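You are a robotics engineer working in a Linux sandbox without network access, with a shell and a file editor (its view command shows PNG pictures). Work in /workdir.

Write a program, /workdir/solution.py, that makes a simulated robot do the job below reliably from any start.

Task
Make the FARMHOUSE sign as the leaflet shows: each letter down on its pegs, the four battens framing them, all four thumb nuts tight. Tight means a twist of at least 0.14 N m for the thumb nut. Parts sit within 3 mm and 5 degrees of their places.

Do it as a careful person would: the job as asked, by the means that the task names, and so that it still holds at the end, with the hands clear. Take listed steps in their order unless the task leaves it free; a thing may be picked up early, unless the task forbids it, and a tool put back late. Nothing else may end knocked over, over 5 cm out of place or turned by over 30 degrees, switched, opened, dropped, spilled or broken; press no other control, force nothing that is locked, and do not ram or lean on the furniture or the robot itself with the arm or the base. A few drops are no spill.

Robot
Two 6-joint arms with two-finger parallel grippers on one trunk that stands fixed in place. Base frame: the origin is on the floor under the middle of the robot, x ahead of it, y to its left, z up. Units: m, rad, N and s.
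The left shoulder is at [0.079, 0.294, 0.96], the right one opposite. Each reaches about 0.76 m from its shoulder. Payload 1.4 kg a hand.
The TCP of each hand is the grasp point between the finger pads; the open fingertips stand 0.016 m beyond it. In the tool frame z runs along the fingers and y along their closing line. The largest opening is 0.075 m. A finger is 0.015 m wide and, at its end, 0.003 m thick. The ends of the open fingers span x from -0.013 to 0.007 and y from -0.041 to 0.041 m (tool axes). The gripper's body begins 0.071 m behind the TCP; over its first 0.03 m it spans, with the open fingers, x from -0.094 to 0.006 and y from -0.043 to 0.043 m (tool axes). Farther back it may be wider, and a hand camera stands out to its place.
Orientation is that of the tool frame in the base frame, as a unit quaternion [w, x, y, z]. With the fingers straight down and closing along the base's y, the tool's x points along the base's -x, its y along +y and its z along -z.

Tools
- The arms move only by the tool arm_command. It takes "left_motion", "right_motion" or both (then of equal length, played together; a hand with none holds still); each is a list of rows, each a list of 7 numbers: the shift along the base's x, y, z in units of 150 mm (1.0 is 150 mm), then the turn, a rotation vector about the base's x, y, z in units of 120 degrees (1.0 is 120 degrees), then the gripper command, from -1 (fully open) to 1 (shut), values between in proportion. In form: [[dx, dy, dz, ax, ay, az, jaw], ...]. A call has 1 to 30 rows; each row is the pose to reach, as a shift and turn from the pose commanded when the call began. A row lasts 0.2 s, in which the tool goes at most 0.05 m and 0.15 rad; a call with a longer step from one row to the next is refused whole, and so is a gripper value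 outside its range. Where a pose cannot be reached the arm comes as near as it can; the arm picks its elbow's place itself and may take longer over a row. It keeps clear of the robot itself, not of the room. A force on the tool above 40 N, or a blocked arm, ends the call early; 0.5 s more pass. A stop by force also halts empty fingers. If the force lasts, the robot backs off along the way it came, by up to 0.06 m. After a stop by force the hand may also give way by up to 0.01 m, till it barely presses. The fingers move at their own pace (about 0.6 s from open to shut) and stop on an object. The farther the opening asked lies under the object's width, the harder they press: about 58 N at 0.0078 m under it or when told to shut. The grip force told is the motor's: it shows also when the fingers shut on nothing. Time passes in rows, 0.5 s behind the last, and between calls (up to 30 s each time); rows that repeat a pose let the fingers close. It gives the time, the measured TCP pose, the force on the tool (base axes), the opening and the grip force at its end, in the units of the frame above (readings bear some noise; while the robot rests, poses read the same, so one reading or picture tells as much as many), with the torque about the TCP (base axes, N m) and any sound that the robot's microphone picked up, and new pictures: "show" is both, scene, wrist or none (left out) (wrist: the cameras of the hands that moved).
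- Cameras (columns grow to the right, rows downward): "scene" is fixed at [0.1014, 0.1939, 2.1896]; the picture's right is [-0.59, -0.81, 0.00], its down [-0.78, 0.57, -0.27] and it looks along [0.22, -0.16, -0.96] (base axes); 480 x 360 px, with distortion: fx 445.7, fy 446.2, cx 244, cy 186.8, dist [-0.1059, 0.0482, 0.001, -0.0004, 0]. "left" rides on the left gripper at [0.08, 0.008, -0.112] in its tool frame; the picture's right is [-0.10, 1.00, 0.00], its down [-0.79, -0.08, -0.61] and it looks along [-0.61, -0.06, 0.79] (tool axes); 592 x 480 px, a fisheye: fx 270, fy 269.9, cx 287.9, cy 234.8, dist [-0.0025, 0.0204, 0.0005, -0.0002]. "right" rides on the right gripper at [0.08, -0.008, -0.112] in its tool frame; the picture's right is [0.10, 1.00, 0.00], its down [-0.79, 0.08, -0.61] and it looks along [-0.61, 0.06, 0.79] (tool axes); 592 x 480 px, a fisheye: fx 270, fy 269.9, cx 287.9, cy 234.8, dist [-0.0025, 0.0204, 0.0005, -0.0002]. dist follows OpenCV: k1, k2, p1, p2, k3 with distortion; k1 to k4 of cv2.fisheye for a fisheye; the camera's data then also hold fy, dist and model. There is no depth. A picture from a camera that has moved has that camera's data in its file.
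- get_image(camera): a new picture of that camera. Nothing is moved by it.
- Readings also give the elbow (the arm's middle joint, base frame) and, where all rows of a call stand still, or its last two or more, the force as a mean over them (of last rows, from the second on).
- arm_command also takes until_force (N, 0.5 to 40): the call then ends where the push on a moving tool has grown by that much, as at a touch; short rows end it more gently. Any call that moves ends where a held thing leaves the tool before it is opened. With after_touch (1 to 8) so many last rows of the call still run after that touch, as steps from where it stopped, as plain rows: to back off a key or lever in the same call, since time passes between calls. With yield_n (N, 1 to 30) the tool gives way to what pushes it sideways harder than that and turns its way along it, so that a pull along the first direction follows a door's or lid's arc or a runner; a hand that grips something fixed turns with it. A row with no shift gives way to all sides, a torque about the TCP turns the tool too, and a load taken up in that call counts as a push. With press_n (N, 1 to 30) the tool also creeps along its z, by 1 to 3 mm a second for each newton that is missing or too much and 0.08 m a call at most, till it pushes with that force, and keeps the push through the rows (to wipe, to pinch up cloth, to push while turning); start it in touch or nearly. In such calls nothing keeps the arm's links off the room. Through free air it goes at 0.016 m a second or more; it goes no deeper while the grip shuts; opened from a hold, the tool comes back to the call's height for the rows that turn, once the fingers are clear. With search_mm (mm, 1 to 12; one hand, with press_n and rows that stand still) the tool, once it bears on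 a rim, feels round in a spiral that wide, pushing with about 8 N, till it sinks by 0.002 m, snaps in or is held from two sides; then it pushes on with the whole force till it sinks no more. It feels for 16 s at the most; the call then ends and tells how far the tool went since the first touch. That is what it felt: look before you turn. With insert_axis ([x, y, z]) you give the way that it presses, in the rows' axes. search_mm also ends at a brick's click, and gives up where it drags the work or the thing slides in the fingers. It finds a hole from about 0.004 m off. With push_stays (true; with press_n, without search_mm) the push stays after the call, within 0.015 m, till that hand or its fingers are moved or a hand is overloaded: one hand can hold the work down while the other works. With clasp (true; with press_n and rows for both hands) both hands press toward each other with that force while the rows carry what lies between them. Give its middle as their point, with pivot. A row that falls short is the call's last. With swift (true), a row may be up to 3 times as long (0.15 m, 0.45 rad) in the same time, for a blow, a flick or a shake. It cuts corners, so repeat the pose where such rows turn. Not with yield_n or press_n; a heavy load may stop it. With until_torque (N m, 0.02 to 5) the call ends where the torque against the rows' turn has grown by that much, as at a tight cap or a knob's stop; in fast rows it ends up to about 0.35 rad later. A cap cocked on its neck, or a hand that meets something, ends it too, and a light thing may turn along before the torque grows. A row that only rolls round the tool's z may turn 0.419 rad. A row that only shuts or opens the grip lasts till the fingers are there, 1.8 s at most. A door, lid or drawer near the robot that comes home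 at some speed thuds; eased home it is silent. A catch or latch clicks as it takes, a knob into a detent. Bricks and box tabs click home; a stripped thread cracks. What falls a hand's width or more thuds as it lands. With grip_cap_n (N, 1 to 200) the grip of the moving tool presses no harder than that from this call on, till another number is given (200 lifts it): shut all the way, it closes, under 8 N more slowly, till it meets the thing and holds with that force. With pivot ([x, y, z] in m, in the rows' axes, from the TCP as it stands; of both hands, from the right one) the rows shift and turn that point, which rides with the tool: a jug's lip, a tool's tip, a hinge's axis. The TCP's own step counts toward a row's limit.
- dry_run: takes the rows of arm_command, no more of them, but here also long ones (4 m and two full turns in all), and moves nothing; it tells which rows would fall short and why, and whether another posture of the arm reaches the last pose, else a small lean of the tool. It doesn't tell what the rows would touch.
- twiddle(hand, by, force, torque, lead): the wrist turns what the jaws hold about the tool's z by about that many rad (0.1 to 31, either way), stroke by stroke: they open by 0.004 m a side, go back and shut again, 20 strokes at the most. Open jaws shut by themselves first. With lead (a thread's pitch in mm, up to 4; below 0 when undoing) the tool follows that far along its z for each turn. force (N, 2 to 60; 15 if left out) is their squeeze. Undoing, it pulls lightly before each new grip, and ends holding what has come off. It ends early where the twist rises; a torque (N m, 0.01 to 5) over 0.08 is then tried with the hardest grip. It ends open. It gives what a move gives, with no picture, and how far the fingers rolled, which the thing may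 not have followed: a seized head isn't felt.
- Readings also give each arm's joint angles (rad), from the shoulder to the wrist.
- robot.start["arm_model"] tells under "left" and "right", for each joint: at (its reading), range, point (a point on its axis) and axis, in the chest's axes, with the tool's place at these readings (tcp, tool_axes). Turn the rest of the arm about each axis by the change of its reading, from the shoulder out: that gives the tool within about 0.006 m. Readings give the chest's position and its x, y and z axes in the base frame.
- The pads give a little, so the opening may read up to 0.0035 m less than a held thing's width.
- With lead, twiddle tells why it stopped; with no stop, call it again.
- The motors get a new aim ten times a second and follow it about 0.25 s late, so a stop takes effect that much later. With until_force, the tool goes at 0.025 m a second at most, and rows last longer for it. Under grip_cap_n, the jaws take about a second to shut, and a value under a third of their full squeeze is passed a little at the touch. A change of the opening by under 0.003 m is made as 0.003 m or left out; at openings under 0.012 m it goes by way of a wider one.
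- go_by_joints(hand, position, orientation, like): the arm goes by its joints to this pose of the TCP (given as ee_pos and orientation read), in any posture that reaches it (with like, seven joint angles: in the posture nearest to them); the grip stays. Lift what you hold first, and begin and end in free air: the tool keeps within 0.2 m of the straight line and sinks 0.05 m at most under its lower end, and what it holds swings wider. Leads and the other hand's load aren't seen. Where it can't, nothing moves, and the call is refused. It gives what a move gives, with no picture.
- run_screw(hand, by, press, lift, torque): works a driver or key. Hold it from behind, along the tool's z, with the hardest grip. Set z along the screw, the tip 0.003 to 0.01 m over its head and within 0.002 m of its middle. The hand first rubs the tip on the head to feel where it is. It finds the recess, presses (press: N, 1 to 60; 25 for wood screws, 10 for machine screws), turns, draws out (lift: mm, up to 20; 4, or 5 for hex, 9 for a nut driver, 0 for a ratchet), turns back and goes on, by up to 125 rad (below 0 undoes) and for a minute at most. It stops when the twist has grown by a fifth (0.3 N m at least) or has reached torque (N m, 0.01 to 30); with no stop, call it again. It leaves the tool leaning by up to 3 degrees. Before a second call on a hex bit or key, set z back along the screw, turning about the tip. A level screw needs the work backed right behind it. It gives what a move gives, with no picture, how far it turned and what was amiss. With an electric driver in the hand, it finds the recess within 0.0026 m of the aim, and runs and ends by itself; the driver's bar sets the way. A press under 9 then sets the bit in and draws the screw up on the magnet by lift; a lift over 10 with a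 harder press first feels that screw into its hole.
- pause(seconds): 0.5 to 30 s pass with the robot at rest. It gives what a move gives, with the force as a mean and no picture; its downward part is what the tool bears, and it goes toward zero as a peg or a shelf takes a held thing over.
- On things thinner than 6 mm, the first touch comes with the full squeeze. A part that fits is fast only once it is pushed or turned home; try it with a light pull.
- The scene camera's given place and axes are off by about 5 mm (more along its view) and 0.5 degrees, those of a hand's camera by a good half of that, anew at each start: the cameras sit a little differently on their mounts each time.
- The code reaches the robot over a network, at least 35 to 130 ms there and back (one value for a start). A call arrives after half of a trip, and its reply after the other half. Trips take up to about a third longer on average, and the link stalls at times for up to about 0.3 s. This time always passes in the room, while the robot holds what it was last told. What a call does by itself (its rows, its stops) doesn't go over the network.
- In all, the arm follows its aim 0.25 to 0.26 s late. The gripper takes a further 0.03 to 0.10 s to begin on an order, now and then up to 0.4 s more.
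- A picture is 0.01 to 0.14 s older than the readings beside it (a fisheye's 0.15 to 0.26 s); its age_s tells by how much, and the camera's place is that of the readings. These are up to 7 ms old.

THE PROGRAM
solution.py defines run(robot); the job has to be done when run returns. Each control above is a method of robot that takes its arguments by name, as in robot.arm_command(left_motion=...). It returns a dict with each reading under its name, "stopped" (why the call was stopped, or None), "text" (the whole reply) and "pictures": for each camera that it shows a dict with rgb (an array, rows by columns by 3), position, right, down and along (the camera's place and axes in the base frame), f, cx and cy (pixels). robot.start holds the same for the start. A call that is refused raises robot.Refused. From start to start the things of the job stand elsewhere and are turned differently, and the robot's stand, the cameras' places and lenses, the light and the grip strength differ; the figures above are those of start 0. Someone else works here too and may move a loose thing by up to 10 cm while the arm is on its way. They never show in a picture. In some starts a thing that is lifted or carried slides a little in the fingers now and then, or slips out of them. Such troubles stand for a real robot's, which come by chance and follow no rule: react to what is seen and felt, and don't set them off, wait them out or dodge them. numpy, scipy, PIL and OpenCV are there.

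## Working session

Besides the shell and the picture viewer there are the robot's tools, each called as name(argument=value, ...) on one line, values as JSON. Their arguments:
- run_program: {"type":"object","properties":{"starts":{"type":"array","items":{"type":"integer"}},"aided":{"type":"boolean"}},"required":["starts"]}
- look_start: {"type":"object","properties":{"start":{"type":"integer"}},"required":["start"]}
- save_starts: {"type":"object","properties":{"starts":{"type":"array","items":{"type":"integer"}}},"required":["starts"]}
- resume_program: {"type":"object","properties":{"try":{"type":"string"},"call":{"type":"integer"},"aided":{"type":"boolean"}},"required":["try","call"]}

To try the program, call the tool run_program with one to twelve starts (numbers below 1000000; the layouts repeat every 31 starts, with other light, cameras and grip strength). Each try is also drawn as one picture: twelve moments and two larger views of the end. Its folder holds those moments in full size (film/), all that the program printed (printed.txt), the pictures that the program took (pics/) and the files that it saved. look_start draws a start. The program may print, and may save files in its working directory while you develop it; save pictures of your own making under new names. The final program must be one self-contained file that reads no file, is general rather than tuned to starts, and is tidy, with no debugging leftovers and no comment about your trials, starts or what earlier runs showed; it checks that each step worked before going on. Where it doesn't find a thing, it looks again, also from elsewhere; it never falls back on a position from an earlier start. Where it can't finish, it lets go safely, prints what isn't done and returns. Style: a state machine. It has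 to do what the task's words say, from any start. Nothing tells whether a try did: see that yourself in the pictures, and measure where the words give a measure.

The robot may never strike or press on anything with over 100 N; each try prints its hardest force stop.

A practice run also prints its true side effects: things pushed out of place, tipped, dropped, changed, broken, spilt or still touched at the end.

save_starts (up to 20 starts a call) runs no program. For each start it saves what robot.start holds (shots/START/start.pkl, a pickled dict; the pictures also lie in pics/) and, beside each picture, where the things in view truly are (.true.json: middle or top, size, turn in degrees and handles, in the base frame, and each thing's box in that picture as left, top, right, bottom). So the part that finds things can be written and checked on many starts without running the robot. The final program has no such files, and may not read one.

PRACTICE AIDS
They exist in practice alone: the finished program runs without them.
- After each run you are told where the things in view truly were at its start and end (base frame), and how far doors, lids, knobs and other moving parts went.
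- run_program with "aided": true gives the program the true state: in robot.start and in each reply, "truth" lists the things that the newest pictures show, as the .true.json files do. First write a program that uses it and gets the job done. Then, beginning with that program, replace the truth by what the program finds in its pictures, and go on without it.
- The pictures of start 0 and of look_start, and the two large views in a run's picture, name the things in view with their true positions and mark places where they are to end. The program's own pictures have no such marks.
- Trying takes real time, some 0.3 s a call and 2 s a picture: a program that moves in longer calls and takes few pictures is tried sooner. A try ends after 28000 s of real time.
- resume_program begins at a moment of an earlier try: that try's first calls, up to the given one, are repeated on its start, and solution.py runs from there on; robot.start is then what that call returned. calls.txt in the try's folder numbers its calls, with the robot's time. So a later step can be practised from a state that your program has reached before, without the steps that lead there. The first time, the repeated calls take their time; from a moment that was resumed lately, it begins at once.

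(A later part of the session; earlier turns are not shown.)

```bash
cd /workdir; wc -l src/*.py dev/*.py; cat src/p1_geometry.py src/p2_shapes.py
```

```text
   139 src/p1_geometry.py
   334 src/p2_shapes.py
   169 src/p3_view.py
   234 src/p4_find.py
   311 src/p5_robot.py
   354 src/p6_plan.py
   145 src/p7_cell.py
   327 src/p8_job.py
     9 dev/a1.py
    22 dev/a2.py
     9 dev/a3.py
    33 dev/b1.py
    27 dev/b2.py
    22 dev/b3.py
    42 dev/b4.py
    30 dev/b5.py
    43 dev/b6.py
    97 dev/base.py
    19 dev/c1.py
    14 dev/dv.py
    14 dev/e1.py
    20 dev/e10.py
    11 dev/e11.py
    12 dev/e2.py
    12 dev/e3.py
    15 dev/e4.py
    23 dev/e5.py
     8 dev/e6.py
     8 dev/e7.py
     7 dev/e8.py
    12 dev/e9.py
     9 dev/ed.py
    40 dev/ef.py
    16 dev/glyph.py
    16 dev/h1.py
     9 dev/h2.py
    31 dev/h3.py
    20 dev/h4.py
    32 dev/h5.py
    83 dev/harness.py
    24 dev/i1.py
    16 dev/ih.py
    34 dev/ih2.py
    15 dev/j1.py
    10 dev/j2.py
    27 dev/kin0.py
    32 dev/lay.py
    14 dev/n1.py
    24 dev/n2.py
    36 dev/pl1.py
    12 dev/rec.py
     7 dev/s1.py
    17 dev/s2.py
     5 dev/s3.py
    11 dev/s4.py
    10 dev/s5.py
    17 dev/s6.py
    23 dev/show.py
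    17 dev/sm.py
    18 dev/st.py
     8 dev/sv.py
    14 dev/sv2.py
    14 dev/sv3.py
     7 dev/t1.py
    16 dev/t10.py
    13 dev/t2.py
    34 dev/t3.py
    19 dev/t4.py
     6 dev/t5.py
    29 dev/t6.py
    12 dev/t7.py
    11 dev/t8.py
    16 dev/t9.py
    10 dev/u1.py
   183 dev/x1.py
   305 dev/x2.py
   249 dev/x3.py
    15 dev/x4.py
    23 dev/x5.py
   102 dev/x6.py
  4233 total
"""Builds the FARMHOUSE sign: nine letters, two short battens, two long battens, four thumb nuts.

Every part is found in the hand cameras' pictures, measured again in the fingers and steered onto
its pegs or studs against the board as the same picture shows it. Lengths are in metres and angles
in radians; the shapes of the parts are written in millimetres.
"""
import cv2
import numpy as np
from numpy.linalg import norm

MM = 0.001
DEG = np.pi / 180
UP = np.array([0.0, 0.0, 1.0])
SIDES = ("left", "right")


# ---------------------------------------------------------------- rigid motions

def turn(vector):
    return cv2.Rodrigues(np.asarray(vector, float))[0]


def turn_vector(R):
    w = np.array([R[2, 1] - R[1, 2], R[0, 2] - R[2, 0], R[1, 0] - R[0, 1]]) / 2
    sine, cosine = norm(w), (np.trace(R) - 1) / 2
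    if cosine < -0.99:
        return cv2.Rodrigues(R)[0].ravel()
    return w * (np.arctan2(sine, cosine) / sine if sine > 1e-12 else 1.0)


def frame(R=None, at=None):
    M = np.eye(4)
    if R is not None:
        M[:3, :3] = R
    if at is not None:
        M[:3, 3] = at
    return M


def shift(x=0.0, y=0.0, z=0.0):
    return frame(at=(x, y, z))


def flat(x, y, z, yaw):
    return frame(turn(UP * yaw), (x, y, z))


def small(d):
    """The motion for six numbers: a shift and a turn vector."""
    return frame(turn(d[3:6]), d[:3])


def six(M):
    return np.r_[M[:3, 3], turn_vector(M[:3, :3])]


def inverse(M):
    return frame(M[:3, :3].T, -M[:3, :3].T @ M[:3, 3])


def apply(M, points):
    return np.asarray(points) @ M[:3, :3].T + M[:3, 3]


def between(A, B, share):
    R = turn(share * turn_vector(B[:3, :3] @ A[:3, :3].T)) @ A[:3, :3]
    return frame(R, A[:3, 3] + share * (B[:3, 3] - A[:3, 3]))


def yaw_of(M):
    return np.arctan2(M[1, 0], M[0, 0])


def tilt_of(M):
    return np.arccos(np.clip(M[2, 2], -1, 1))


def wrap(angle):
    return (angle + np.pi) % (2 * np.pi) - np.pi


def unit(v):
    return v / (norm(v, axis=-1, keepdims=True) + 1e-12)


def quaternion(R):
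    v = turn_vector(R)
    return [float(a) for a in np.r_[np.cos(norm(v) / 2), unit(v) * np.sin(norm(v) / 2)]]


# ---------------------------------------------------------------- the arm's links

DOWN = np.diag([-1.0, 1.0, -1.0])
JOINT_AXES = np.array([[0, 0, 1], [0, 1, 0], [0, 1, 0], [0, 1, 0], [1, 0, 0], [0, 0, 1]], float)
JOINT_POINTS = np.array([[60, 0, 0], [80, 0, 0], [80, 0, 264], [325, 0, 324], [325, 0, 250], [325, 0, 250]]) * MM
TOOL_AT_ZERO = frame(DOWN, np.array([281, 0, 83.7]) * MM)
SHOULDER = {"left": np.array([0, 0.3, 0.96]), "right": np.array([0, -0.3, 0.96])}
UPPER_ARM, FOREARM, WRIST = 0.264, np.hypot(0.245, 0.06), 0.074
ELBOW_STRAIGHT = -np.arctan2(0.245, 0.06)
JOINT_LOW = np.array([-1.9, -1.0, ELBOW_STRAIGHT + 0.3, -177.5 * DEG, -87.5 * DEG, -117.5 * DEG])
JOINT_HIGH = np.array([1.9, 1.9, 1.3, -2.5 * DEG, 87.5 * DEG, 117.5 * DEG])


def forward(side, q, with_jacobian=False):
    M = frame(at=SHOULDER[side])
    axes, points = [], []
    for axis, point, angle in zip(JOINT_AXES, JOINT_POINTS, q):
        axes.append(M[:3, :3] @ axis)
        points.append(apply(M, point))
        R = turn(axis * angle)
        M = M @ frame(R, point - R @ point)
    M = M @ TOOL_AT_ZERO
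    if not with_jacobian:
        return M
    return M, np.vstack([np.cross(axes, M[:3, 3] - np.array(points)).T, np.transpose(axes)])


def backward(side, M):
    """The joint angles of a tool pose, elbow up; beyond its reach the arm is taken as stretched."""
    R = M[:3, :3] @ DOWN
    wrist = M[:3, 3] - SHOULDER[side] + R @ (JOINT_POINTS[5] - TOOL_AT_ZERO[:3, 3]) - JOINT_POINTS[0]
    swing = np.arctan2(wrist[1], wrist[0])
    Q = turn(-swing * UP) @ R
    pitch = np.arctan2(Q[0, 2], Q[2, 2])
    x = np.hypot(wrist[0], wrist[1]) - 0.02 + WRIST * np.sin(pitch)
    z = wrist[2] + WRIST * np.cos(pitch)
    a, b = UPPER_ARM, FOREARM
    d = np.clip(np.hypot(x, z), 0.05, a + b - 1e-9)
    shoulder = np.arctan2(x, z) - np.arccos((a * a + d * d - b * b) / (2 * a * d))
    elbow = np.pi - np.arccos((a * a + b * b - d * d) / (2 * a * b)) + ELBOW_STRAIGHT
    return np.array([swing, shoulder, elbow, pitch - shoulder - elbow,
                     -np.arcsin(np.clip(Q[1, 2], -1, 1)), np.arctan2(Q[1, 0], Q[1, 1])])


def pointing(yaw, pitch=0.0, lean=0.0):
    """Fingers down, the camera looking toward yaw; pitch lifts the fingers that way, lean sideways."""
    return turn(UP * yaw) @ turn([0, -pitch, 0]) @ turn([lean, 0, 0]) @ DOWN


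# ---------------------------------------------------------------- the shapes of the parts

# An edge is sought in one channel, a mix of red, green and blue; ANY takes any change of colour.
RED, GREEN, TIN, ORANGE, BRASS, LIGHT, DIM, ANY = range(8)
CHANNELS = np.array([(1, 0, 0), (0, 1, 0), (-0.5, 1.5, -2), (-1.3, 1.8, 0), (-1, -1, 2), (1 / 3, 1 / 3, 1 / 3),
                     (-1, 0, 0), (0, 0, 0)])
ANY_CHANGE = np.array([(1 / 3, 1 / 3, 1 / 3), (1.5, -1.5, 0), (0.5, 0.5, -1)])


def arc(x, y, radius, start, end, pieces):
    angles = np.linspace(start, end, pieces + 1) * DEG
    return list(zip(x + radius * np.cos(angles), y + radius * np.sin(angles)))


def twice(points):
    return points + [(-x, -y) for x, y in points]


def box(length, width, x=0.0):
    return [(x + a * length / 2, b * width / 2) for a, b in ((-1, -1), (1, -1), (1, 1), (-1, 1))]


def edges_along(points, channel, step, margin=1.0, closed=True):
    """Samples of a line in mm, as rows: place, direction, channel.

    In the picture the channel has to rise toward the line's right.
    """
    points = np.asarray(points, float)
    rows = []
    for a, b in zip(points if closed else points[:-1], np.roll(points, -1, 0)):
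        length = norm(b - a)
        end = min(margin, length / 2)
        count = max(1, round((length - 2 * end) / step))
        for s in end + (np.arange(count) + 0.5) * (length - 2 * end) / count:
            rows.append(np.r_[(a + s / length * (b - a)) * MM, (b - a) / length, channel])
    return np.array(rows)


def at_height(points, z):
    return np.c_[np.asarray(points, float), np.full(len(points), z)]


def hole_edges(x, y, z, channel):
    return edges_along(at_height(arc(x, y, HOLE / 2, 360, 0, 10)[:-1], z), channel, 2.0)


def moved(edges, M):
    return np.c_[apply(M, edges[:, :3]), edges[:, 3:6] @ M[:3, :3].T, edges[:, 6:]]


class Shape:
    """An outline drawn out to a height, with its origin in the middle."""

    GRID, BORDER = 0.5, 12.0

    def __init__(self, name, kind, loops, height, holes, grips, symmetric=False):
        self.name, self.kind, self.loops, self.symmetric = name, kind, loops, symmetric
        self.height = height * MM
        self.holes = np.array(holes, float) * MM
        self.grips = grips
        self.outline = np.array(loops[0], float) * MM
        self.radius = norm(self.outline, axis=1).max()
        self.corner = np.array(loops[0], float).min(0) - self.BORDER
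        columns, rows = (-2 * self.corner / self.GRID + 1).astype(int)
        inside = np.zeros((rows, columns), np.uint8)
        polygons = [np.int32((np.array(loop) - self.corner) / self.GRID * 16) for loop in loops]
        cv2.fillPoly(inside, polygons, 1, shift=4)
        gap = cv2.distanceTransform(1 - inside, cv2.DIST_L2, 5) - cv2.distanceTransform(inside, cv2.DIST_L2, 5)
        self.gaps = gap * self.GRID * MM
        self.rim = edges_along(at_height(loops[0], -height / 2), ANY, 6.0, 0.0)[:, :3]

    def gap(self, points):
        """The distance of points from the solid, below zero within it."""
        cell = (points[..., :2] / MM - self.corner) / self.GRID
        near = np.clip(cell, 0, np.array(self.gaps.shape[::-1]) - 1)
        index = np.rint(near).astype(int)
        level = self.gaps[index[..., 1], index[..., 0]] + norm(cell - near, axis=-1) * self.GRID * MM
        return np.maximum(level, np.abs(points[..., 2]) - self.height / 2)

    def edges(self, eye):
        """The edges that show from an eye in the part's frame."""
        raise NotImplementedError

    def close_edges(self, eye):
        """The edges for a close look at a part that is known to be there, whatever lies behind it."""
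        edges = self.edges(eye)
        return np.c_[edges[:, :6], np.full(len(edges), ANY)]


WORD = "FARMHOUSE"
HOLE = 6.0
LETTER_PITCH, LETTER_HEIGHT = 60.0, 16.0
BATTEN_WIDTH, BATTEN_HEIGHT = 20.0, 18.0
BOARD_LENGTH, BOARD_WIDTH, BOARD_HEIGHT = 600.0, 134.0, 10.0
STUD_X, STUD_Y = 290.0, 57.0
PEG_HEIGHT, PEG_RADIUS = 14.5 * MM, 2.4 * MM
STUD_HEIGHT, STUD_RADIUS = 28.0 * MM, 2.5 * MM
MAT_HEIGHT = 8.0 * MM
MAT_Z = -BOARD_HEIGHT * MM
TABLE_Z = MAT_Z - MAT_HEIGHT

HALF_S = [(22.2, 16.8), (19, 22.7), (14.8, 26.2), (10.2, 28.3), (5, 29), (-5, 29), (-10.6, 28.1), (-15.6, 25.7),
          (-19.6, 21.8), (-22.2, 16.8), (-23, 11.2), (-22.1, 5.6), (-19.5, 0.5), (-15.6, -3.2), (-10.5, -5.7),
          (-5, -6.3), (5.1, -6.2), (8.9, -7.4), (10.8, -11.4), (8.7, -15.3), (5.1, -16.3), (-5.1, -16.3),
          (-8.7, -15.3), (-10.9, -11.5)]
BOWL = arc(-5, -11, 18, 180, 270, 3) + arc(5, -11, 18, 270, 360, 3)
INNER_BOWL = arc(5, -11, 5, 360, 270, 2) + arc(-5, -11, 5, 270, 180, 2)
OUTLINES = {
    "F": [[(-21.5, -29), (-8.5, -29), (-8.5, -8), (14.5, -8), (14.5, 4), (-8.5, 4), (-8.5, 16), (21.5, 16),
           (21.5, 29), (-21.5, 29)]],
    "A": [[(-24, -29), (-10, -29), (-7.25, -18), (7.25, -18), (10, -29), (24, -29), (8, 29), (-8, 29)],
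          [(4.5, -7), (-4.5, -7), (0, 11)]],
    "R": [[(-23, -29), (-10, -29), (-10, -8), (-4, -8), (8, -29), (23, -29), (10.4, -7.1)]
          + arc(7, 6, 14, -60, 0, 2) + arc(7, 15, 14, 0, 90, 3) + [(-23, 29)],
          [(7, 4), (-10, 4), (-10, 17), (7, 17)]],
    "M": [[(-25, -29), (-12.5, -29), (-12.5, 5), (-4, -19), (4, -19), (12.5, 5), (12.5, -29), (25, -29),
           (25, 29), (10, 29), (0, 0), (-10, 29), (-25, 29)]],
    "H": [twice([(-23, -29), (-10, -29), (-10, -6), (10, -6), (10, -29), (23, -29)])],
    "O": [twice(BOWL), twice(INNER_BOWL)],
    "U": [BOWL + [(23, 29), (10, 29)] + INNER_BOWL + [(-10, 29), (-23, 29)]],
    "S": [twice(HALF_S)],
    "E": [[(-21.5, -29), (21.5, -29), (21.5, -16), (-8.5, -16), (-8.5, -6), (14.5, -6), (14.5, 6), (-8.5, 6),
           (-8.5, 16), (21.5, 16), (21.5, 29), (-21.5, 29)]],
}
LETTER_HOLES = {
    "F": [(-15, -21), (13.5, 22.5)], "A": [(-15, -21), (0, 21)], "R": [(11, -21), (-16.5, 21.5)],
    "M": [(-18.8, -21), (18, 22)], "H": [(-16.5, -21), (16.5, 21)], "O": [(0, -22.5), (0, 22.5)],
    "U": [(0, -22.5), (-16.5, 21)], "S": [(0, -22.5), (0, 22.5)], "E": [(13.5, -22.5), (13.5, 22.5)],
}
# A grip is: x and y of its middle, the direction in which the fingers close (degrees), its width.
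LETTER_GRIPS = {
    "F": [(-3.5, -2, 0, 36), (-15, 0, 90, 58)],
    "A": [(9, 0, 90, 58), (-9, 0, 90, 58)],
    "R": [(-1, 9, 0, 44), (-16, 0, 90, 58)],
    "M": [(0, 0, 0, 50), (-18.5, 0, 90, 58), (18.5, 0, 90, 58)],
    "H": [(0, 0, 0, 46), (-16.5, 0, 90, 58), (16.5, 0, 90, 58)],
    "O": [(0, 0, 0, 46), (0, 0, 90, 58)],
    "U": [(0, 0, 0, 46)],
    "S": [(0, 0, 90, 58), (0, 14, 0, 45), (0, -14, 0, 45)],
    "E": [(-3.5, 0, 0, 36), (-3, 0, 90, 58)],
}


class Letter(Shape):
    def __init__(self, name):
        super().__init__(name, "letter", OUTLINES[name], LETTER_HEIGHT, LETTER_HOLES[name], LETTER_GRIPS[name],
                         symmetric=name in "HOS")
        top = LETTER_HEIGHT / 2
        self.face = np.vstack([edges_along(at_height(loop, top), TIN, 2.0) for loop in self.loops])
        self.bores = np.vstack([hole_edges(x, y, top, TIN) for x, y in LETTER_HOLES[name]])
        self.size = len(self.face) + len(self.bores)

    def edges(self, eye):
        return np.vstack([self.face, self.bores])

    def close_edges(self, eye):
        channels = np.r_[np.full(len(self.face), ANY), np.full(len(self.bores), DIM)]
        return np.c_[self.edges(eye)[:, :6], channels]


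LETTERS = {name: Letter(name) for name in WORD}


def letter_place(name):
    """Where a letter belongs, in the board's frame: its top's middle, x along the word."""
    return shift((WORD.index(name) - 4) * LETTER_PITCH * MM, 0, LETTER_HEIGHT * MM / 2)


BOARD = Shape("board", "board", [box(BOARD_LENGTH, BOARD_WIDTH)], BOARD_HEIGHT, [], [])
PRINT = np.vstack([edges_along(at_height(np.array(loop) + letter_place(name)[:2, 3] / MM, 0), RED, 3.0, 1.5)
                   for name in WORD for loop in OUTLINES[name]])
BOARD_RIM = edges_along(at_height(BOARD.loops[0], 0), GREEN, 4.0, 3.0)
PEGS = np.vstack([apply(letter_place(name), at_height(LETTERS[name].holes, -LETTER_HEIGHT * MM / 2)) for name in WORD])
STUDS = np.array([[a * STUD_X, b * STUD_Y, 0] for a in (-1, 1) for b in (-1, 1)]) * MM
MAT = Shape("mat", "mat", [box(860, 340)], MAT_HEIGHT / MM, [], [])
MAT_PLACE = shift(0, 3 * MM, MAT_Z - MAT_HEIGHT / 2)
PIN = Shape("pin", "pin", [arc(0, 0, 2.5, 0, 360, 8)[:-1]], 2 * PEG_HEIGHT / MM, [], [])
STUD = Shape("stud", "pin", [arc(0, 0, 5.5, 0, 360, 8)[:-1]], 2 * STUD_HEIGHT / MM, [], [])


def board_rim(eye):
    """The board's outline against the mat: its upper edge on the far sides, its lower on the near ones."""
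    rim = BOARD_RIM.copy()
    rim[(np.cross(rim[:, 3:6], UP) * (eye - rim[:, :3])).sum(1) > 0, 2] = MAT_Z
    return rim


def board_edges(eye):
    return np.vstack([PRINT, board_rim(eye)])


class Batten(Shape):
    """A batten with a half lap and a hole at each end; the lap is its lower or its upper half."""

    def __init__(self, name, length, lap_below, grips):
        end, half, top = length / 2, BATTEN_WIDTH / 2, BATTEN_HEIGHT / 2
        holes = [(-end + half, 0), (end - half, 0)]
        super().__init__(name, name, [box(length, BATTEN_WIDTH)], BATTEN_HEIGHT, holes, grips, symmetric=True)
        self.lap_top = 0.0 if lap_below else top
        up, step = (1 if lap_below else -1), end - BATTEN_WIDTH
        self.blocks = np.array([[(-step, -half, -top), (step, half, top)],
                                [(-end, -half, self.lap_top - top), (end, half, self.lap_top)]]) * MM
        profile = np.array([(-end, 0, -top), (end, 0, -top), (end, 0, 0), (step, 0, 0), (step, 0, top),
                            (-step, 0, top), (-step, 0, 0), (-end, 0, 0)])[::up] * [1, 1, up]
        across = np.array([0, 1.0, 0])
        normals = np.cross(across, unit(np.roll(profile, -1, 0) - profile))
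        rows = []
        for a, b, normal, before in zip(profile, np.roll(profile, -1, 0), normals, np.roll(normals, 1, 0)):
            for start, stop, left, right in ((a - half * across, b - half * across, -across, normal),
                                             (b + half * across, a + half * across, across, normal),
                                             (a + half * across, a - half * across, before, normal)):
                line = edges_along([start, stop], ORANGE, 2.0 if norm(stop - start) < 30 else 3.0, 1.5, closed=False)
                rows.append(np.c_[line, np.tile(np.r_[left, right], (len(line), 1))])
        self.corners = np.vstack(rows)
        self.bores = np.vstack([hole_edges(x, y, self.lap_top, DIM) for x, y in holes])

    def crossed(self, points, ways):
        """Which rays from points on the surface pass through the batten."""
        low, high = self.blocks[:, None, 0] + 0.3 * MM, self.blocks[:, None, 1] - 0.3 * MM
        a, b = (low - points) / (ways + 1e-12), (high - points) / (ways + 1e-12)
        return (np.maximum(np.minimum(a, b).max(2), 0) < np.maximum(a, b).min(2)).any(0)

    def edges(self, eye):
        """Outer edges where one face shows, and creases where a side shows below a top."""
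        edges, left, right = self.corners[:, :7].copy(), self.corners[:, 7:10], self.corners[:, 10:]
        sight = unit(eye - edges[:, :3])
        on_left, on_right = (left * sight).sum(1), (right * sight).sum(1)
        outer = (on_left * on_right < 0) & ~self.crossed(edges[:, :3], -sight)
        crease = (np.minimum(on_left, on_right) > 0.15) & (np.maximum(left[:, 2], right[:, 2]) > 0.5)
        edges[np.where(crease, right[:, 2] > 0.5, on_right > 0), 3:6] *= -1
        edges[crease, 6] = DIM
        edges = np.vstack([edges[outer | crease], self.bores])
        return edges[~self.crossed(edges[:, :3], unit(eye - edges[:, :3]))]

    def close_edges(self, eye):
        edges = super().close_edges(eye)
        return edges[np.abs(edges[:, 0] - eye[0]) < 0.25]


SHORT = Batten("short batten", BOARD_WIDTH, True, [(0, 0, 90, BATTEN_WIDTH)])
LONG = Batten("long batten", BOARD_LENGTH, False, [(x, 0, 90, BATTEN_WIDTH) for x in (245, -245, 225, -225)])


class Nut(Shape):
    """A thumb nut: two round bodies, the knob and the collar. It can lie at each of the TILTS."""

    BODIES = [[(10.5, -3.5), (10.5, 6), (8.6, 9)], [(6.5, -9), (6.5, -3.5)]]
    TILTS = np.array([0, 54, 90, 122, 180]) * DEG
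    WIDTH = 21 * MM

    def __init__(self):
        super().__init__("thumb nut", "nut", [arc(0, 0, 11, 0, 360, 16)[:-1]], 18.0, [(0, 0)], [])
        self.bodies = [np.vstack([at_height(arc(0, 0, radius, 0, 360, 24)[:-1], z) for radius, z in body])
                       for body in self.BODIES]
        self.rim = np.vstack(self.bodies)[::2] * MM
        self.bore = edges_along(at_height(arc(0, 0, 2.5, 0, 360, 12)[:-1], -9), LIGHT, 1.0, 0.0)

    def edges(self, eye):
        """The outline against what lies behind, and the bore if that shows."""
        ahead = unit(eye)
        right = unit(np.cross([0.36, 0.48, 0.8] if abs(ahead[2]) < 0.3 else [1, 0, 0], ahead))
        plane = np.array([right, np.cross(ahead, right)])

        def on_plane(points):
            return np.float32((points - eye) @ plane.T / ((eye - points) @ ahead)[:, None] * norm(eye) / MM)

        hulls = [body[cv2.convexHull(on_plane(body * MM), returnPoints=False)[:, 0]] for body in self.bodies]
        rows = [self.bore * [1, 1, 1, -1, -1, -1, 1]] if ahead[2] < -0.5 else []
        for own, other in (hulls, hulls[::-1]):
            edges, cover = edges_along(own, LIGHT, 1.5, 0.0), on_plane(other * MM)
            rows.append(edges[[cv2.pointPolygonTest(cover, at.tolist(), True) < -0.3 for at in on_plane(edges[:, :3])]])
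        return np.vstack(rows)


NUT = Nut()


def floor_at(point):
    """The height of the board, the mat or the table under a point."""
    for solid, place, height in ((BOARD, np.eye(4), 0.0), (MAT, MAT_PLACE, MAT_Z)):
        if (np.abs(point[:2] - place[:2, 3]) < solid.outline.max(0)).all():
            return height
    return TABLE_Z


def resting(shape, pose, eye=None):
    """The pose in which a part lies squarely on its floor, if it nearly does; it keeps its line of sight."""
    centre, tilt = pose[:3, 3], tilt_of(pose)
    stable = NUT.TILTS[np.abs(NUT.TILTS - tilt).argmin()] if shape is NUT else 0.0
    R = turn(unit(np.cross(UP, pose[:3, 2])) * (stable - tilt)) @ pose[:3, :3]
    rise = floor_at(centre) - (shape.rim @ R[2]).min() - centre[2]
    if abs(rise) > 9 * MM or (shape is not NUT and tilt > 4 * DEG):
        return pose
    way = UP if eye is None else eye - centre
    return frame(R, centre + way * rise / way[2])


def post_edges(feet, radius, low, high, channel, eye):
    """The two sides of upright round posts, as they show from the eye."""
    rows = []
    for foot in feet:
        toward = unit((eye - foot) * [1, 1, 0])
        across = np.cross(UP, toward)
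        for z in np.arange(low, high, 2 * MM):
            for sign in (1, -1):
                rows.append(np.r_[foot + sign * radius * across + z * UP, sign * UP, channel])
    return np.array(rows)


# One finger in the tool's frame, with the jaws shut: the outer edge on the camera's side, and the
# far edge of its pad.
FINGER_BACK = np.array([(6.5, 2.0, 15.6), (6.5, 2.9, 12), (6.5, 4.9, 0), (6.5, 7, -12), (6.5, 12.9, -26),
                        (6.5, 18.2, -38), (6.5, 24, -56)])
FINGER_PAD = np.array([(4.5, 0, 16), (-4.5, 0, 16), (-8.5, 0, 13), (-21.5, 0.4, -0.5), (-35.5, 1.3, -16),
                       (-52, 2.2, -34)])


def finger_edges(opening):
    rows = []
    for sign in (1, -1):
        for line, way in ((FINGER_BACK[:-1], -sign), (FINGER_PAD[:-1], sign)):
            line = (line + [0, opening / MM / 2, 0]) * [1, sign, 1]
            rows.append(edges_along(line[::way], LIGHT, 1.5, 0.3, closed=False))
    return np.vstack(rows)


def nominal_mount(side):
    """The hand camera in the tool's frame."""
    s = 1 if side == "left" else -1
    u, _, v = np.linalg.svd(np.array([[-0.0985 * s, 0.995, 0], [-0.787, -0.078 * s, -0.612],
                                      [-0.609, -0.060 * s, 0.791]]).T)
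    return frame(u @ v, (0.08, 0.008 * s, -0.1113))
```

```bash
cd /workdir; cat src/p3_view.py
```

```text
# ---------------------------------------------------------------- pictures

def sample(image, pixels):
    grid = pixels.astype(np.float32).reshape(len(pixels), -1, 2)
    values = cv2.remap(image, grid[..., 0], grid[..., 1], cv2.INTER_CUBIC)
    return values.reshape(pixels.shape[:-1] + image.shape[2:])


class Fit:
    """A pose found in a picture, with the share of its edges that agree and their number."""

    def __init__(self, pose, share=0.0, count=0, information=None, closeness=0.0):
        self.pose, self.share, self.count, self.information = pose, share, count, information
        self.closeness = closeness

    @property
    def merit(self):
        """Edges that agree, less twice those that do not."""
        return self.count * (3 - 2 / max(self.share, 0.01))


class View:
    """A picture of a hand camera, with the pose of the tool that carries the camera."""

    def __init__(self, picture, tool, mount, opening, gains):
        self.lens = picture
        self.tool, self.mount, self.opening = tool, mount, opening
        self.rgb = cv2.GaussianBlur(np.asarray(picture["rgb"], np.float32), (0, 0), 0.6) * np.float32(gains)
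        self.level = cv2.GaussianBlur(self.rgb.mean(2), (0, 0), 1.5) + 15

    @property
    def camera(self):
        return self.tool @ self.mount

    @property
    def eye(self):
        return self.camera[:3, 3]

    def project(self, points):
        """Pixels of points in the camera's frame."""
        k = self.lens["dist"]
        off = np.hypot(points[..., 0], points[..., 1]) + 1e-12
        angle = np.arctan2(off, points[..., 2])
        a2 = angle * angle
        scale = angle * (1 + a2 * (k[0] + a2 * (k[1] + a2 * (k[2] + a2 * k[3])))) / off
        return np.stack([points[..., 0] * scale * self.lens["f"] + self.lens["cx"],
                         points[..., 1] * scale * self.lens["fy"] + self.lens["cy"]], -1)

    def pixels(self, points):
        return self.project(apply(inverse(self.camera), points))

    def inside(self, pixels, margin=4):
        rows, columns = self.rgb.shape[:2]
        u, v = pixels[..., 0], pixels[..., 1]
        return ((u > margin) & (u < columns - margin) & (v > margin) & (v < rows - margin)
                & (np.hypot(u - self.lens["cx"], v - self.lens["cy"]) < 1.11 * self.lens["f"] - margin))

    def past_fingers(self, points, margin=0.01):
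        """Which points, in the tool's frame, the hand does not hide."""
        eye = self.mount[:3, 3]

        def bearing(p):
            d = p - eye
            return np.arctan2(-d[..., 0], d[..., 2]), d[..., 1] / (np.hypot(d[..., 0], d[..., 2]) + 1e-9)

        ahead, across = bearing(points)
        free = ahead < 50 * DEG
        for sign in (1, -1):
            lines = [bearing((line * MM + [0, self.opening / 2, 0]) * [1, sign, 1])
                     for line in (FINGER_BACK, FINGER_PAD, FINGER_BACK * [1, 0, 1])]
            spans = np.array([np.interp(ahead, *line) for line in lines])
            beyond = np.maximum(sign * points[..., 1], sign * eye[1]) > self.opening / 2 - 2 * MM
            free &= ~(beyond & (ahead > lines[0][0][0] - margin) & (across > spans.min(0) - margin)
                      & (across < spans.max(0) + margin))
        return free

    def shows(self, points, solids=()):
        """Which points lie in the picture, hidden neither by the hand nor by (shape, pose) solids."""
        seen = self.inside(self.pixels(points)) & self.past_fingers(apply(inverse(self.tool), points))
        for shape, pose in solids:
            which = np.flatnonzero(seen)
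            start, eye = apply(inverse(pose), points[which]), apply(inverse(pose), self.eye)
            way = unit(eye - start)
            reach = shape.radius + shape.height
            near = norm(np.cross(start, way), axis=1) < reach
            which, start, way = which[near], start[near], way[near]
            rise = np.where(np.abs(way[:, 2]) < 0.2, 0.2, way[:, 2])
            heights = np.linspace(-0.5, 0.5, 9) * shape.height
            along = np.maximum((heights - start[:, 2:]) / rise[:, None], 0)
            seen[which] = shape.gap(start[:, None] + along[..., None] * way[:, None]).min(1) > 1.5 * MM
        return seen

    def visible_edges(self, edges, pose, solids=()):
        """The edges of a thing at a pose that are in sight; edges is a function of the eye's place."""
        own = edges(apply(inverse(pose), self.eye))
        return own[self.shows(apply(pose, own[:, :3]), solids)]

    def search(self, edges, X, reach):
        """Looks across each edge, at X in the camera's frame, for the step in its channel."""
        points = apply(X, edges[:, :3])
        at = self.project(points)
        along = unit(self.project(points + 1e-4 * edges[:, 3:6] @ X[:3, :3].T) - at)
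        across = np.c_[-along[:, 1], along[:, 0]]
        steps = np.arange(-reach - 1.5, reach + 1.6, 0.5)
        lines = at[:, None] + steps[None, :, None] * across[:, None]
        colours = sum(sample(self.rgb, lines + offset * along[:, None]) for offset in (-1, 0, 1)) / 3
        change, steps = colours[:, 4:] - colours[:, :-4], steps[2:-2]
        channels = edges[:, 6].astype(int)
        slope = np.einsum("nsc,nc->ns", change, CHANNELS[channels])
        slope[channels == ANY] = norm(change[channels == ANY] @ ANY_CHANGE.T, axis=2)
        peak = (slope[:, 1:-1] >= slope[:, :-2]) & (slope[:, 1:-1] >= slope[:, 2:])
        merit = np.where(peak, slope[:, 1:-1], 0) * np.exp(-0.5 * (steps[1:-1] / reach) ** 2)
        best, row = merit.argmax(1) + 1, np.arange(len(edges))
        a, b, c = slope[row, best - 1], slope[row, best], slope[row, best + 1]
        offset = steps[best] + np.clip(0.25 * (a - c) / np.minimum(a - 2 * b + c, -1e-6), -0.5, 0.5)
        found = at + offset[:, None] * across
        contrast = b / np.maximum(sample(self.level, found[:, None])[:, 0], 15)
        weight = np.clip(contrast / 0.12, 0, 1) * (contrast > 0.04) * peak[row, best - 1] * self.inside(found)
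        return found, across, weight

    def align(self, edges, X, prior, reaches, start=None):
        """Moves edges from X in the camera's frame onto the picture; prior weighs the move."""
        pose = X if start is None else start
        if len(edges) < 8:
            return Fit(pose, information=np.zeros((6, 6)))
        points = edges[:, :3]
        families = edges[:, 6:7] == np.unique(edges[:, 6])
        swell = np.zeros(families.shape[1])
        stiffness = np.diag(np.r_[np.zeros(6), np.full(len(swell), 4.0)])
        stiffness[:6, :6] = prior
        for reach in reaches:
            found, across, weight = self.search(edges, pose, reach)
            for step in range(3):
                seen = apply(pose, points)
                at = self.project(seen)
                slopes = np.stack([((self.project(seen + 1e-5 * axis) - at) * across).sum(1) / 1e-5
                                   for axis in pose[:3, :3].T], 1)
                J = np.c_[slopes, np.cross(points, slopes), families]
                error = ((found - at) * across).sum(1) - families @ swell
                spread = max(0.4, 0.35 * reach * 0.65 ** step)
                w = weight / (1 + (error / spread) ** 2) ** 1.5 / max(0.7, spread) ** 2
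                H = J.T @ (J * w[:, None])
                d = np.linalg.solve(H + stiffness, J.T @ (w * error) - stiffness @ np.r_[six(inverse(X) @ pose), swell])
                pose, swell = pose @ small(d), swell + d[6:]
        agree = (np.abs(error) < 0.9) & (weight > 0)
        information = H[:6, :6] - H[:6, 6:] @ np.linalg.solve((H + stiffness)[6:, 6:], H[6:, :6])
        return Fit(pose, agree.mean(), int(agree.sum()), information, np.mean(weight / (1 + (error / 0.5) ** 2)))

    def fit(self, edges, pose, spread, reaches, solids=(), start=None):
        """Fits edges near a pose; spread is its doubt, in its own axes."""
        to_camera = inverse(self.camera)
        prior = np.diag(1 / np.square(spread))
        fit = Fit(pose if start is None else start)
        for part in (reaches[:-2], reaches[-2:]):
            if len(part):
                shown = self.visible_edges(edges, fit.pose, solids)
                fit = self.align(shown, to_camera @ pose, prior, part, to_camera @ fit.pose)
                fit.pose = self.camera @ fit.pose
        return fit

    def from_above(self, xs, ys, z):
        """The picture laid onto a level grid, and where that grid is in sight."""
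        x, y = np.meshgrid(xs, ys)
        points = np.stack([x, y, np.full_like(x, z)], -1)
        pixels = self.pixels(points)
        seen = self.inside(pixels) & self.past_fingers(apply(inverse(self.tool), points), 0.02)
        return sample(self.rgb, pixels), seen
```

```bash
cd /workdir; cat src/p4_find.py
```

```text
# ---------------------------------------------------------------- finding the parts

CELL = 2 * MM
LYING = np.array([8 * MM, 8 * MM, 8 * MM, 0.25, 0.25, 0.25])
LYING_LONG = np.array([8 * MM, 8 * MM, 3 * MM, 0.1, 0.008, 0.05])
TEMPLATES = {}


def ramp(value, low, high):
    return np.clip((value - low) / (high - low), 0, 1)


def level_grid(view, z, around, reach):
    """The picture from above on a grid of CELL, with its axes and where it is in sight."""
    steps = np.arange(-round(reach / CELL) * 2, round(reach / CELL) * 2) * CELL / 2
    rgb, seen = view.from_above(around[0] + steps, around[1] + steps, z)
    size = (len(steps) // 2,) * 2
    seen = cv2.resize(seen.astype(np.float32), size, interpolation=cv2.INTER_AREA) > 0.9
    steps = steps[::2] + CELL / 4
    return np.maximum(cv2.resize(rgb, size, interpolation=cv2.INTER_AREA), 0), seen, around[0] + steps, around[1] + steps


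def templates(shape):
    """The inward directions along a shape's top outline, at every turn."""
    if shape.name not in TEMPLATES:
        edges = np.vstack([edges_along(at_height(loop, 0), TIN, 1.0, 0.0) for loop in shape.loops])
        half = int(shape.radius / CELL) + 2
        TEMPLATES[shape.name] = []
        for yaw in np.arange(0, 180 if shape.symmetric else 360, 10) * DEG:
            turned = moved(edges, flat(0, 0, 0, yaw))
            cells = np.rint(turned[:, :2] / CELL).astype(int) + half
            image = np.zeros((2 * half + 1, 2 * half + 1, 2), np.float32)
            np.add.at(image, (cells[:, 1], cells[:, 0]), np.c_[-turned[:, 4], turned[:, 3]] / len(edges))
            TEMPLATES[shape.name].append((yaw, image))
    return TEMPLATES[shape.name]


def peaks(score, count, apart, least):
    score = score.copy()
    for _ in range(count):
        _, best, _, (column, row) = cv2.minMaxLoc(score)
        if best < least:
            return
        yield row, column
        cv2.circle(score, (column, row), apart, 0, -1)


def fit_lying(view, shape, pose, solids=()):
    """Fits a part that lies about level at a pose, or leans over an edge there."""
    pixel = norm(view.eye - pose[:3, 3]) / view.lens["f"]
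    wide = float(np.clip(4 * MM / pixel, 4, 9))
    reaches = (wide, wide * 0.7, 3, 2, 2)
    best = view.fit(shape.edges, pose, LYING_LONG if shape is LONG else LYING, reaches, solids)
    if 0.4 < best.share < 0.88 and shape is not LONG:
        for angle in np.arange(0, 360, 60) * DEG:
            leaning = pose @ small([0, 0, 0, 0.3 * np.cos(angle), 0.3 * np.sin(angle), 0])
            fit = view.fit(shape.edges, pose, LYING, reaches, solids, start=leaning)
            if fit.count > best.count + 2:
                best = fit
    return best


def find_letters(view, names, mat, around, reach, tries=2):
    """Yields (name, fit) for what looks like one of these letters, lying face up."""
    top = mat + LETTER_HEIGHT * MM - 2 * MM
    rgb, seen, xs, ys = level_grid(view, top, around, reach)
    r, g, b = cv2.split(rgb + 10)
    tin = ramp(b / g, 0.88, 1.0) * ramp(r / g, 0.82, 0.94) * ramp(r / g, 1.45, 1.25) * ramp(b, 35, 70) * seen
    image = cv2.GaussianBlur(np.log(b) + 0.5 * tin.astype(np.float32), (0, 0), 0.8)
    slope = np.dstack([cv2.Sobel(image, -1, 1, 0), cv2.Sobel(image, -1, 0, 1)]) / 8
    slope *= cv2.erode(seen.astype(np.uint8), np.ones((3, 3)))[..., None] / (norm(slope, axis=2, keepdims=True) + 0.05)
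    likely = cv2.blur(tin, (21, 21)) > 0.12
    if not likely.any():
        return
    left, upper, width, height = cv2.boundingRect(likely.astype(np.uint8))
    for name in names:
        shape = LETTERS[name]
        half = len(templates(shape)[0][1]) // 2
        window = np.pad(slope, ((half, half), (half, half), (0, 0)))[upper:upper + height + 2 * half,
                                                                    left:left + width + 2 * half]
        scores = np.array([cv2.matchTemplate(window, image, cv2.TM_CCORR) for _, image in templates(shape)])
        scores *= likely[upper:upper + height, left:left + width]
        for row, column in peaks(scores.max(0), tries, 12, 0.28):
            yaw = templates(shape)[scores[:, row, column].argmax()][0]
            pose = flat(xs[left + column], ys[upper + row], top - shape.height / 2, yaw)
            fit = fit_lying(view, shape, pose)
            if fit.share > 0.6 and fit.count > 0.45 * shape.size:
                yield name, fit


def find_battens(view, shape, mat, around, reach, yaws):
    """Yields fits for what looks like a batten of this shape, turned by one of the yaws."""
    middle = mat + shape.height / 2
    rgb, seen, xs, ys = level_grid(view, middle, around, reach)
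    r, g, _ = cv2.split(rgb + 5)
    orange = ((2 * ramp(r / g, 1.18, 1.34) - 1) * seen).astype(np.float32)
    if (orange > 0.5).sum() < 300:
        return
    length = round(2 * shape.outline[:, 0].max() / CELL)
    margin = length // 2
    orange = np.pad(orange, margin)
    centre = (len(orange) - 1) / 2

    def total(image, along, across):
        return cv2.boxFilter(image, -1, (along, across), normalize=False, borderType=cv2.BORDER_CONSTANT)

    best, best_yaw = np.zeros_like(orange), np.zeros_like(orange)
    for yaw in yaws:
        spin = cv2.getRotationMatrix2D((centre, centre), yaw / DEG, 1)
        turned = cv2.warpAffine(orange, spin, orange.shape)
        caps = total(turned, length + 24, 7) - total(turned, length + 6, 7)
        sides = total(turned, length, 29) - total(turned, length, 23)
        score = (total(turned, length - 4, 7) - 2 * caps - 0.5 * sides) / 7
        score = cv2.warpAffine(score, spin, orange.shape, flags=cv2.WARP_INVERSE_MAP)
        best_yaw[score > best] = yaw
        best = np.maximum(best, score)
    for _ in range(3):
        _, score, _, (column, row) = cv2.minMaxLoc(best)
        if score < (100 if shape is SHORT else 170):
            return
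        pose = flat(xs[0] + (column - margin) * CELL, ys[0] + (row - margin) * CELL, middle, best_yaw[row, column])
        span = 2 * margin * pose[:2, 0]
        cv2.line(best, np.int32([column, row] - span), np.int32([column, row] + span), 0, 25)
        fit = max((fit_lying(view, shape, pose @ shift(slide * MM)) for slide in (0, -6, 6)), key=lambda f: f.count)
        if fit.share > 0.6 and holes_seen(view, shape, fit.pose):
            yield fit


def holes_seen(view, shape, pose):
    """How many of a batten's holes show as dark spots where they should."""
    seen = 0
    for x, y in shape.holes / MM:
        spots = at_height([(x, y)] + arc(x, y, 6.5, 0, 360, 8)[:-1], shape.lap_top)
        spots = apply(pose, spots * MM)
        if view.shows(spots).all():
            red = sample(view.rgb, view.pixels(spots)[:, None])[:, 0, 0]
            seen += red[0] < 0.8 * np.median(red[1:])
    return seen


def fit_nut(view, centre, solids=()):
    """Fits a nut near a point in each of the ways in which it can lie, and gives the likeliest fit."""
    def fit_as(at, yaw, tilt):
        pose = resting(NUT, frame(turn(UP * yaw) @ turn([0, tilt, 0]), at), view.eye)
        spread = [6 * MM, 6 * MM, 2 * MM] + [0.01] * 3 if tilt in (0, np.pi) else [4 * MM] * 3 + [0.15, 0.03, 0.01]
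        return view.fit(NUT.edges, pose, spread, (7, 5, 3, 2, 2), solids)

    upright = fit_as(centre, 0, 0)
    if upright.share < 0.4:
        return upright
    others = [fit_as(upright.pose[:3, 3], yaw, tilt) for tilt in NUT.TILTS[1:]
              for yaw in ([0] if tilt == np.pi else np.arange(0, 360, 30) * DEG)]
    upright.others = others
    other = max(others, key=lambda fit: fit.closeness)
    return other if other.closeness > upright.closeness + 0.05 else upright


def find_nuts(view, mat, around, reach):
    """Yields fits for round black things of a nut's size."""
    rgb, seen, xs, ys = level_grid(view, mat + 6 * MM, around, reach)
    r, g, b = cv2.split(rgb + 5)
    ground = ((b < 0.95 * g) & (r < 1.3 * g) & (g > 60) & seen).astype(np.float32)
    ground_near = cv2.blur(ground, (25, 25))
    level = cv2.blur(g * ground, (25, 25)) / (ground_near + 1e-3)
    dark = (np.maximum(r, g) < np.where((r > 0.93 * g) & (b > 0.86 * g), 0.8, 0.55) * level) & seen & (ground_near > 0.3)
    dark = cv2.morphologyEx(dark.astype(np.uint8), cv2.MORPH_OPEN, cv2.getStructuringElement(cv2.MORPH_ELLIPSE, (7, 7)))
    _, _, stats, centres = cv2.connectedComponentsWithStats(dark)
    for (*_, area), (column, row) in zip(stats[1:], centres[1:]):
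        if 50 < area < 330:
            at = np.array([xs[0] + column * CELL, ys[0] + row * CELL, mat + 6 * MM])
            fit = fit_nut(view, at)
            if fit.share > 0.6 and fit.count > 20:
                yield fit


def fit_board(view, doubt, reaches, solids=(), landmarks=()):
    """Fits the tool's pose to the board and to (shape, pose) landmarks on it.

    The doubt is the covariance of that pose in the tool's axes.
    """
    def edges(eye):
        return np.vstack([board_edges(eye), post_edges(PEGS, PEG_RADIUS, 4 * MM, 11 * MM, BRASS, eye),
                          post_edges(STUDS, STUD_RADIUS, 3 * MM, 26 * MM, ANY, eye)])

    rows = [view.visible_edges(edges, np.eye(4), solids)]
    for shape, pose in landmarks:
        others = [solid for solid in solids if solid[1] is not pose]
        rows.append(moved(view.visible_edges(shape.edges, pose, others)[::2], pose))
    fit = view.align(moved(np.vstack(rows), inverse(view.tool)), inverse(view.mount), np.linalg.inv(doubt), reaches)
    fit.pose = view.tool @ inverse(view.mount @ fit.pose)
    return fit


def find_board(view, height):
    """The board's pose from its dark shape on the mat and its print, or None; the view is in the base frame."""
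    cell = 4 * MM
    along, across = np.arange(-0.6, 0.6, cell), np.arange(-0.3, 0.3, cell)
    middle = np.array([view.eye[0] + 0.15, 0])
    width, length = round(BOARD_WIDTH * MM / cell), round(BOARD_LENGTH * MM / cell)
    rgb, seen = view.from_above(middle[0] + across, middle[1] + along, height)
    r, g, _ = cv2.split(np.maximum(rgb, 1))
    dark = (ramp(g / np.percentile(g[seen], 70), 0.75, 0.5) * ramp(r / g, 1.9, 1.6) - 0.5) * seen
    maps = np.dstack([dark, ramp(r / g, 1.1, 1.0) * ramp(g, 40, 70) * seen]).astype(np.float32)
    yaws, scores = np.arange(-12, 13, 2) * DEG, []
    for yaw in yaws:
        spin = cv2.getRotationMatrix2D((len(across) / 2, len(along) / 2), yaw / DEG, 1)
        turned = cv2.warpAffine(maps, spin, dark.shape[::-1])
        inner = cv2.boxFilter(turned, -1, (width, length), normalize=False)
        ring = cv2.boxFilter(turned, -1, (width + 8, length + 16), normalize=False) - inner
        scores.append(inner[..., 0] - inner[..., 1] + ring[..., 1] - ring[..., 0])
    scores = np.array(scores)
    loose = np.array([0.03, 0.03, 0.01, 0.04, 0.04, 0.1])
    for row, column in peaks(scores.max(0), 3, width // 2, 1):
        yaw = yaws[scores[:, row, column].argmax()]
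        guess = flat(*(middle + turn(UP * yaw)[:2, :2] @ [across[column], along[row]]), height, yaw - np.pi / 2)
        for slide in (0, 12, -12, 24, -24, 36, -36, 48, -48, 60, -60):
            fit = view.fit(board_rim, guess @ shift(slide * MM), loose, (8, 8, 8, 5, 3))
            fit = view.fit(board_edges, fit.pose, loose, (8, 6, 4, 2, 2))
            if fit.share > 0.8 and fit.count > 300:
                return fit.pose
    return None


def colour_gains(view):
    """Gains that give the mat beside the board its usual colour, or None."""
    spots = [(x, y) for x in np.arange(-0.3, 0.3, 0.01) for y in (-0.085, -0.078, 0.078)]
    spots = at_height(spots, MAT_Z)
    spots = spots[view.shows(spots)]
    if len(spots) < 30:
        return None
    colours = sample(view.rgb, view.pixels(spots)[:, None])[:, 0] + 1
    return np.array([0.8, 1, 0.89]) / np.median(colours / colours[:, 1:2], axis=0)
```

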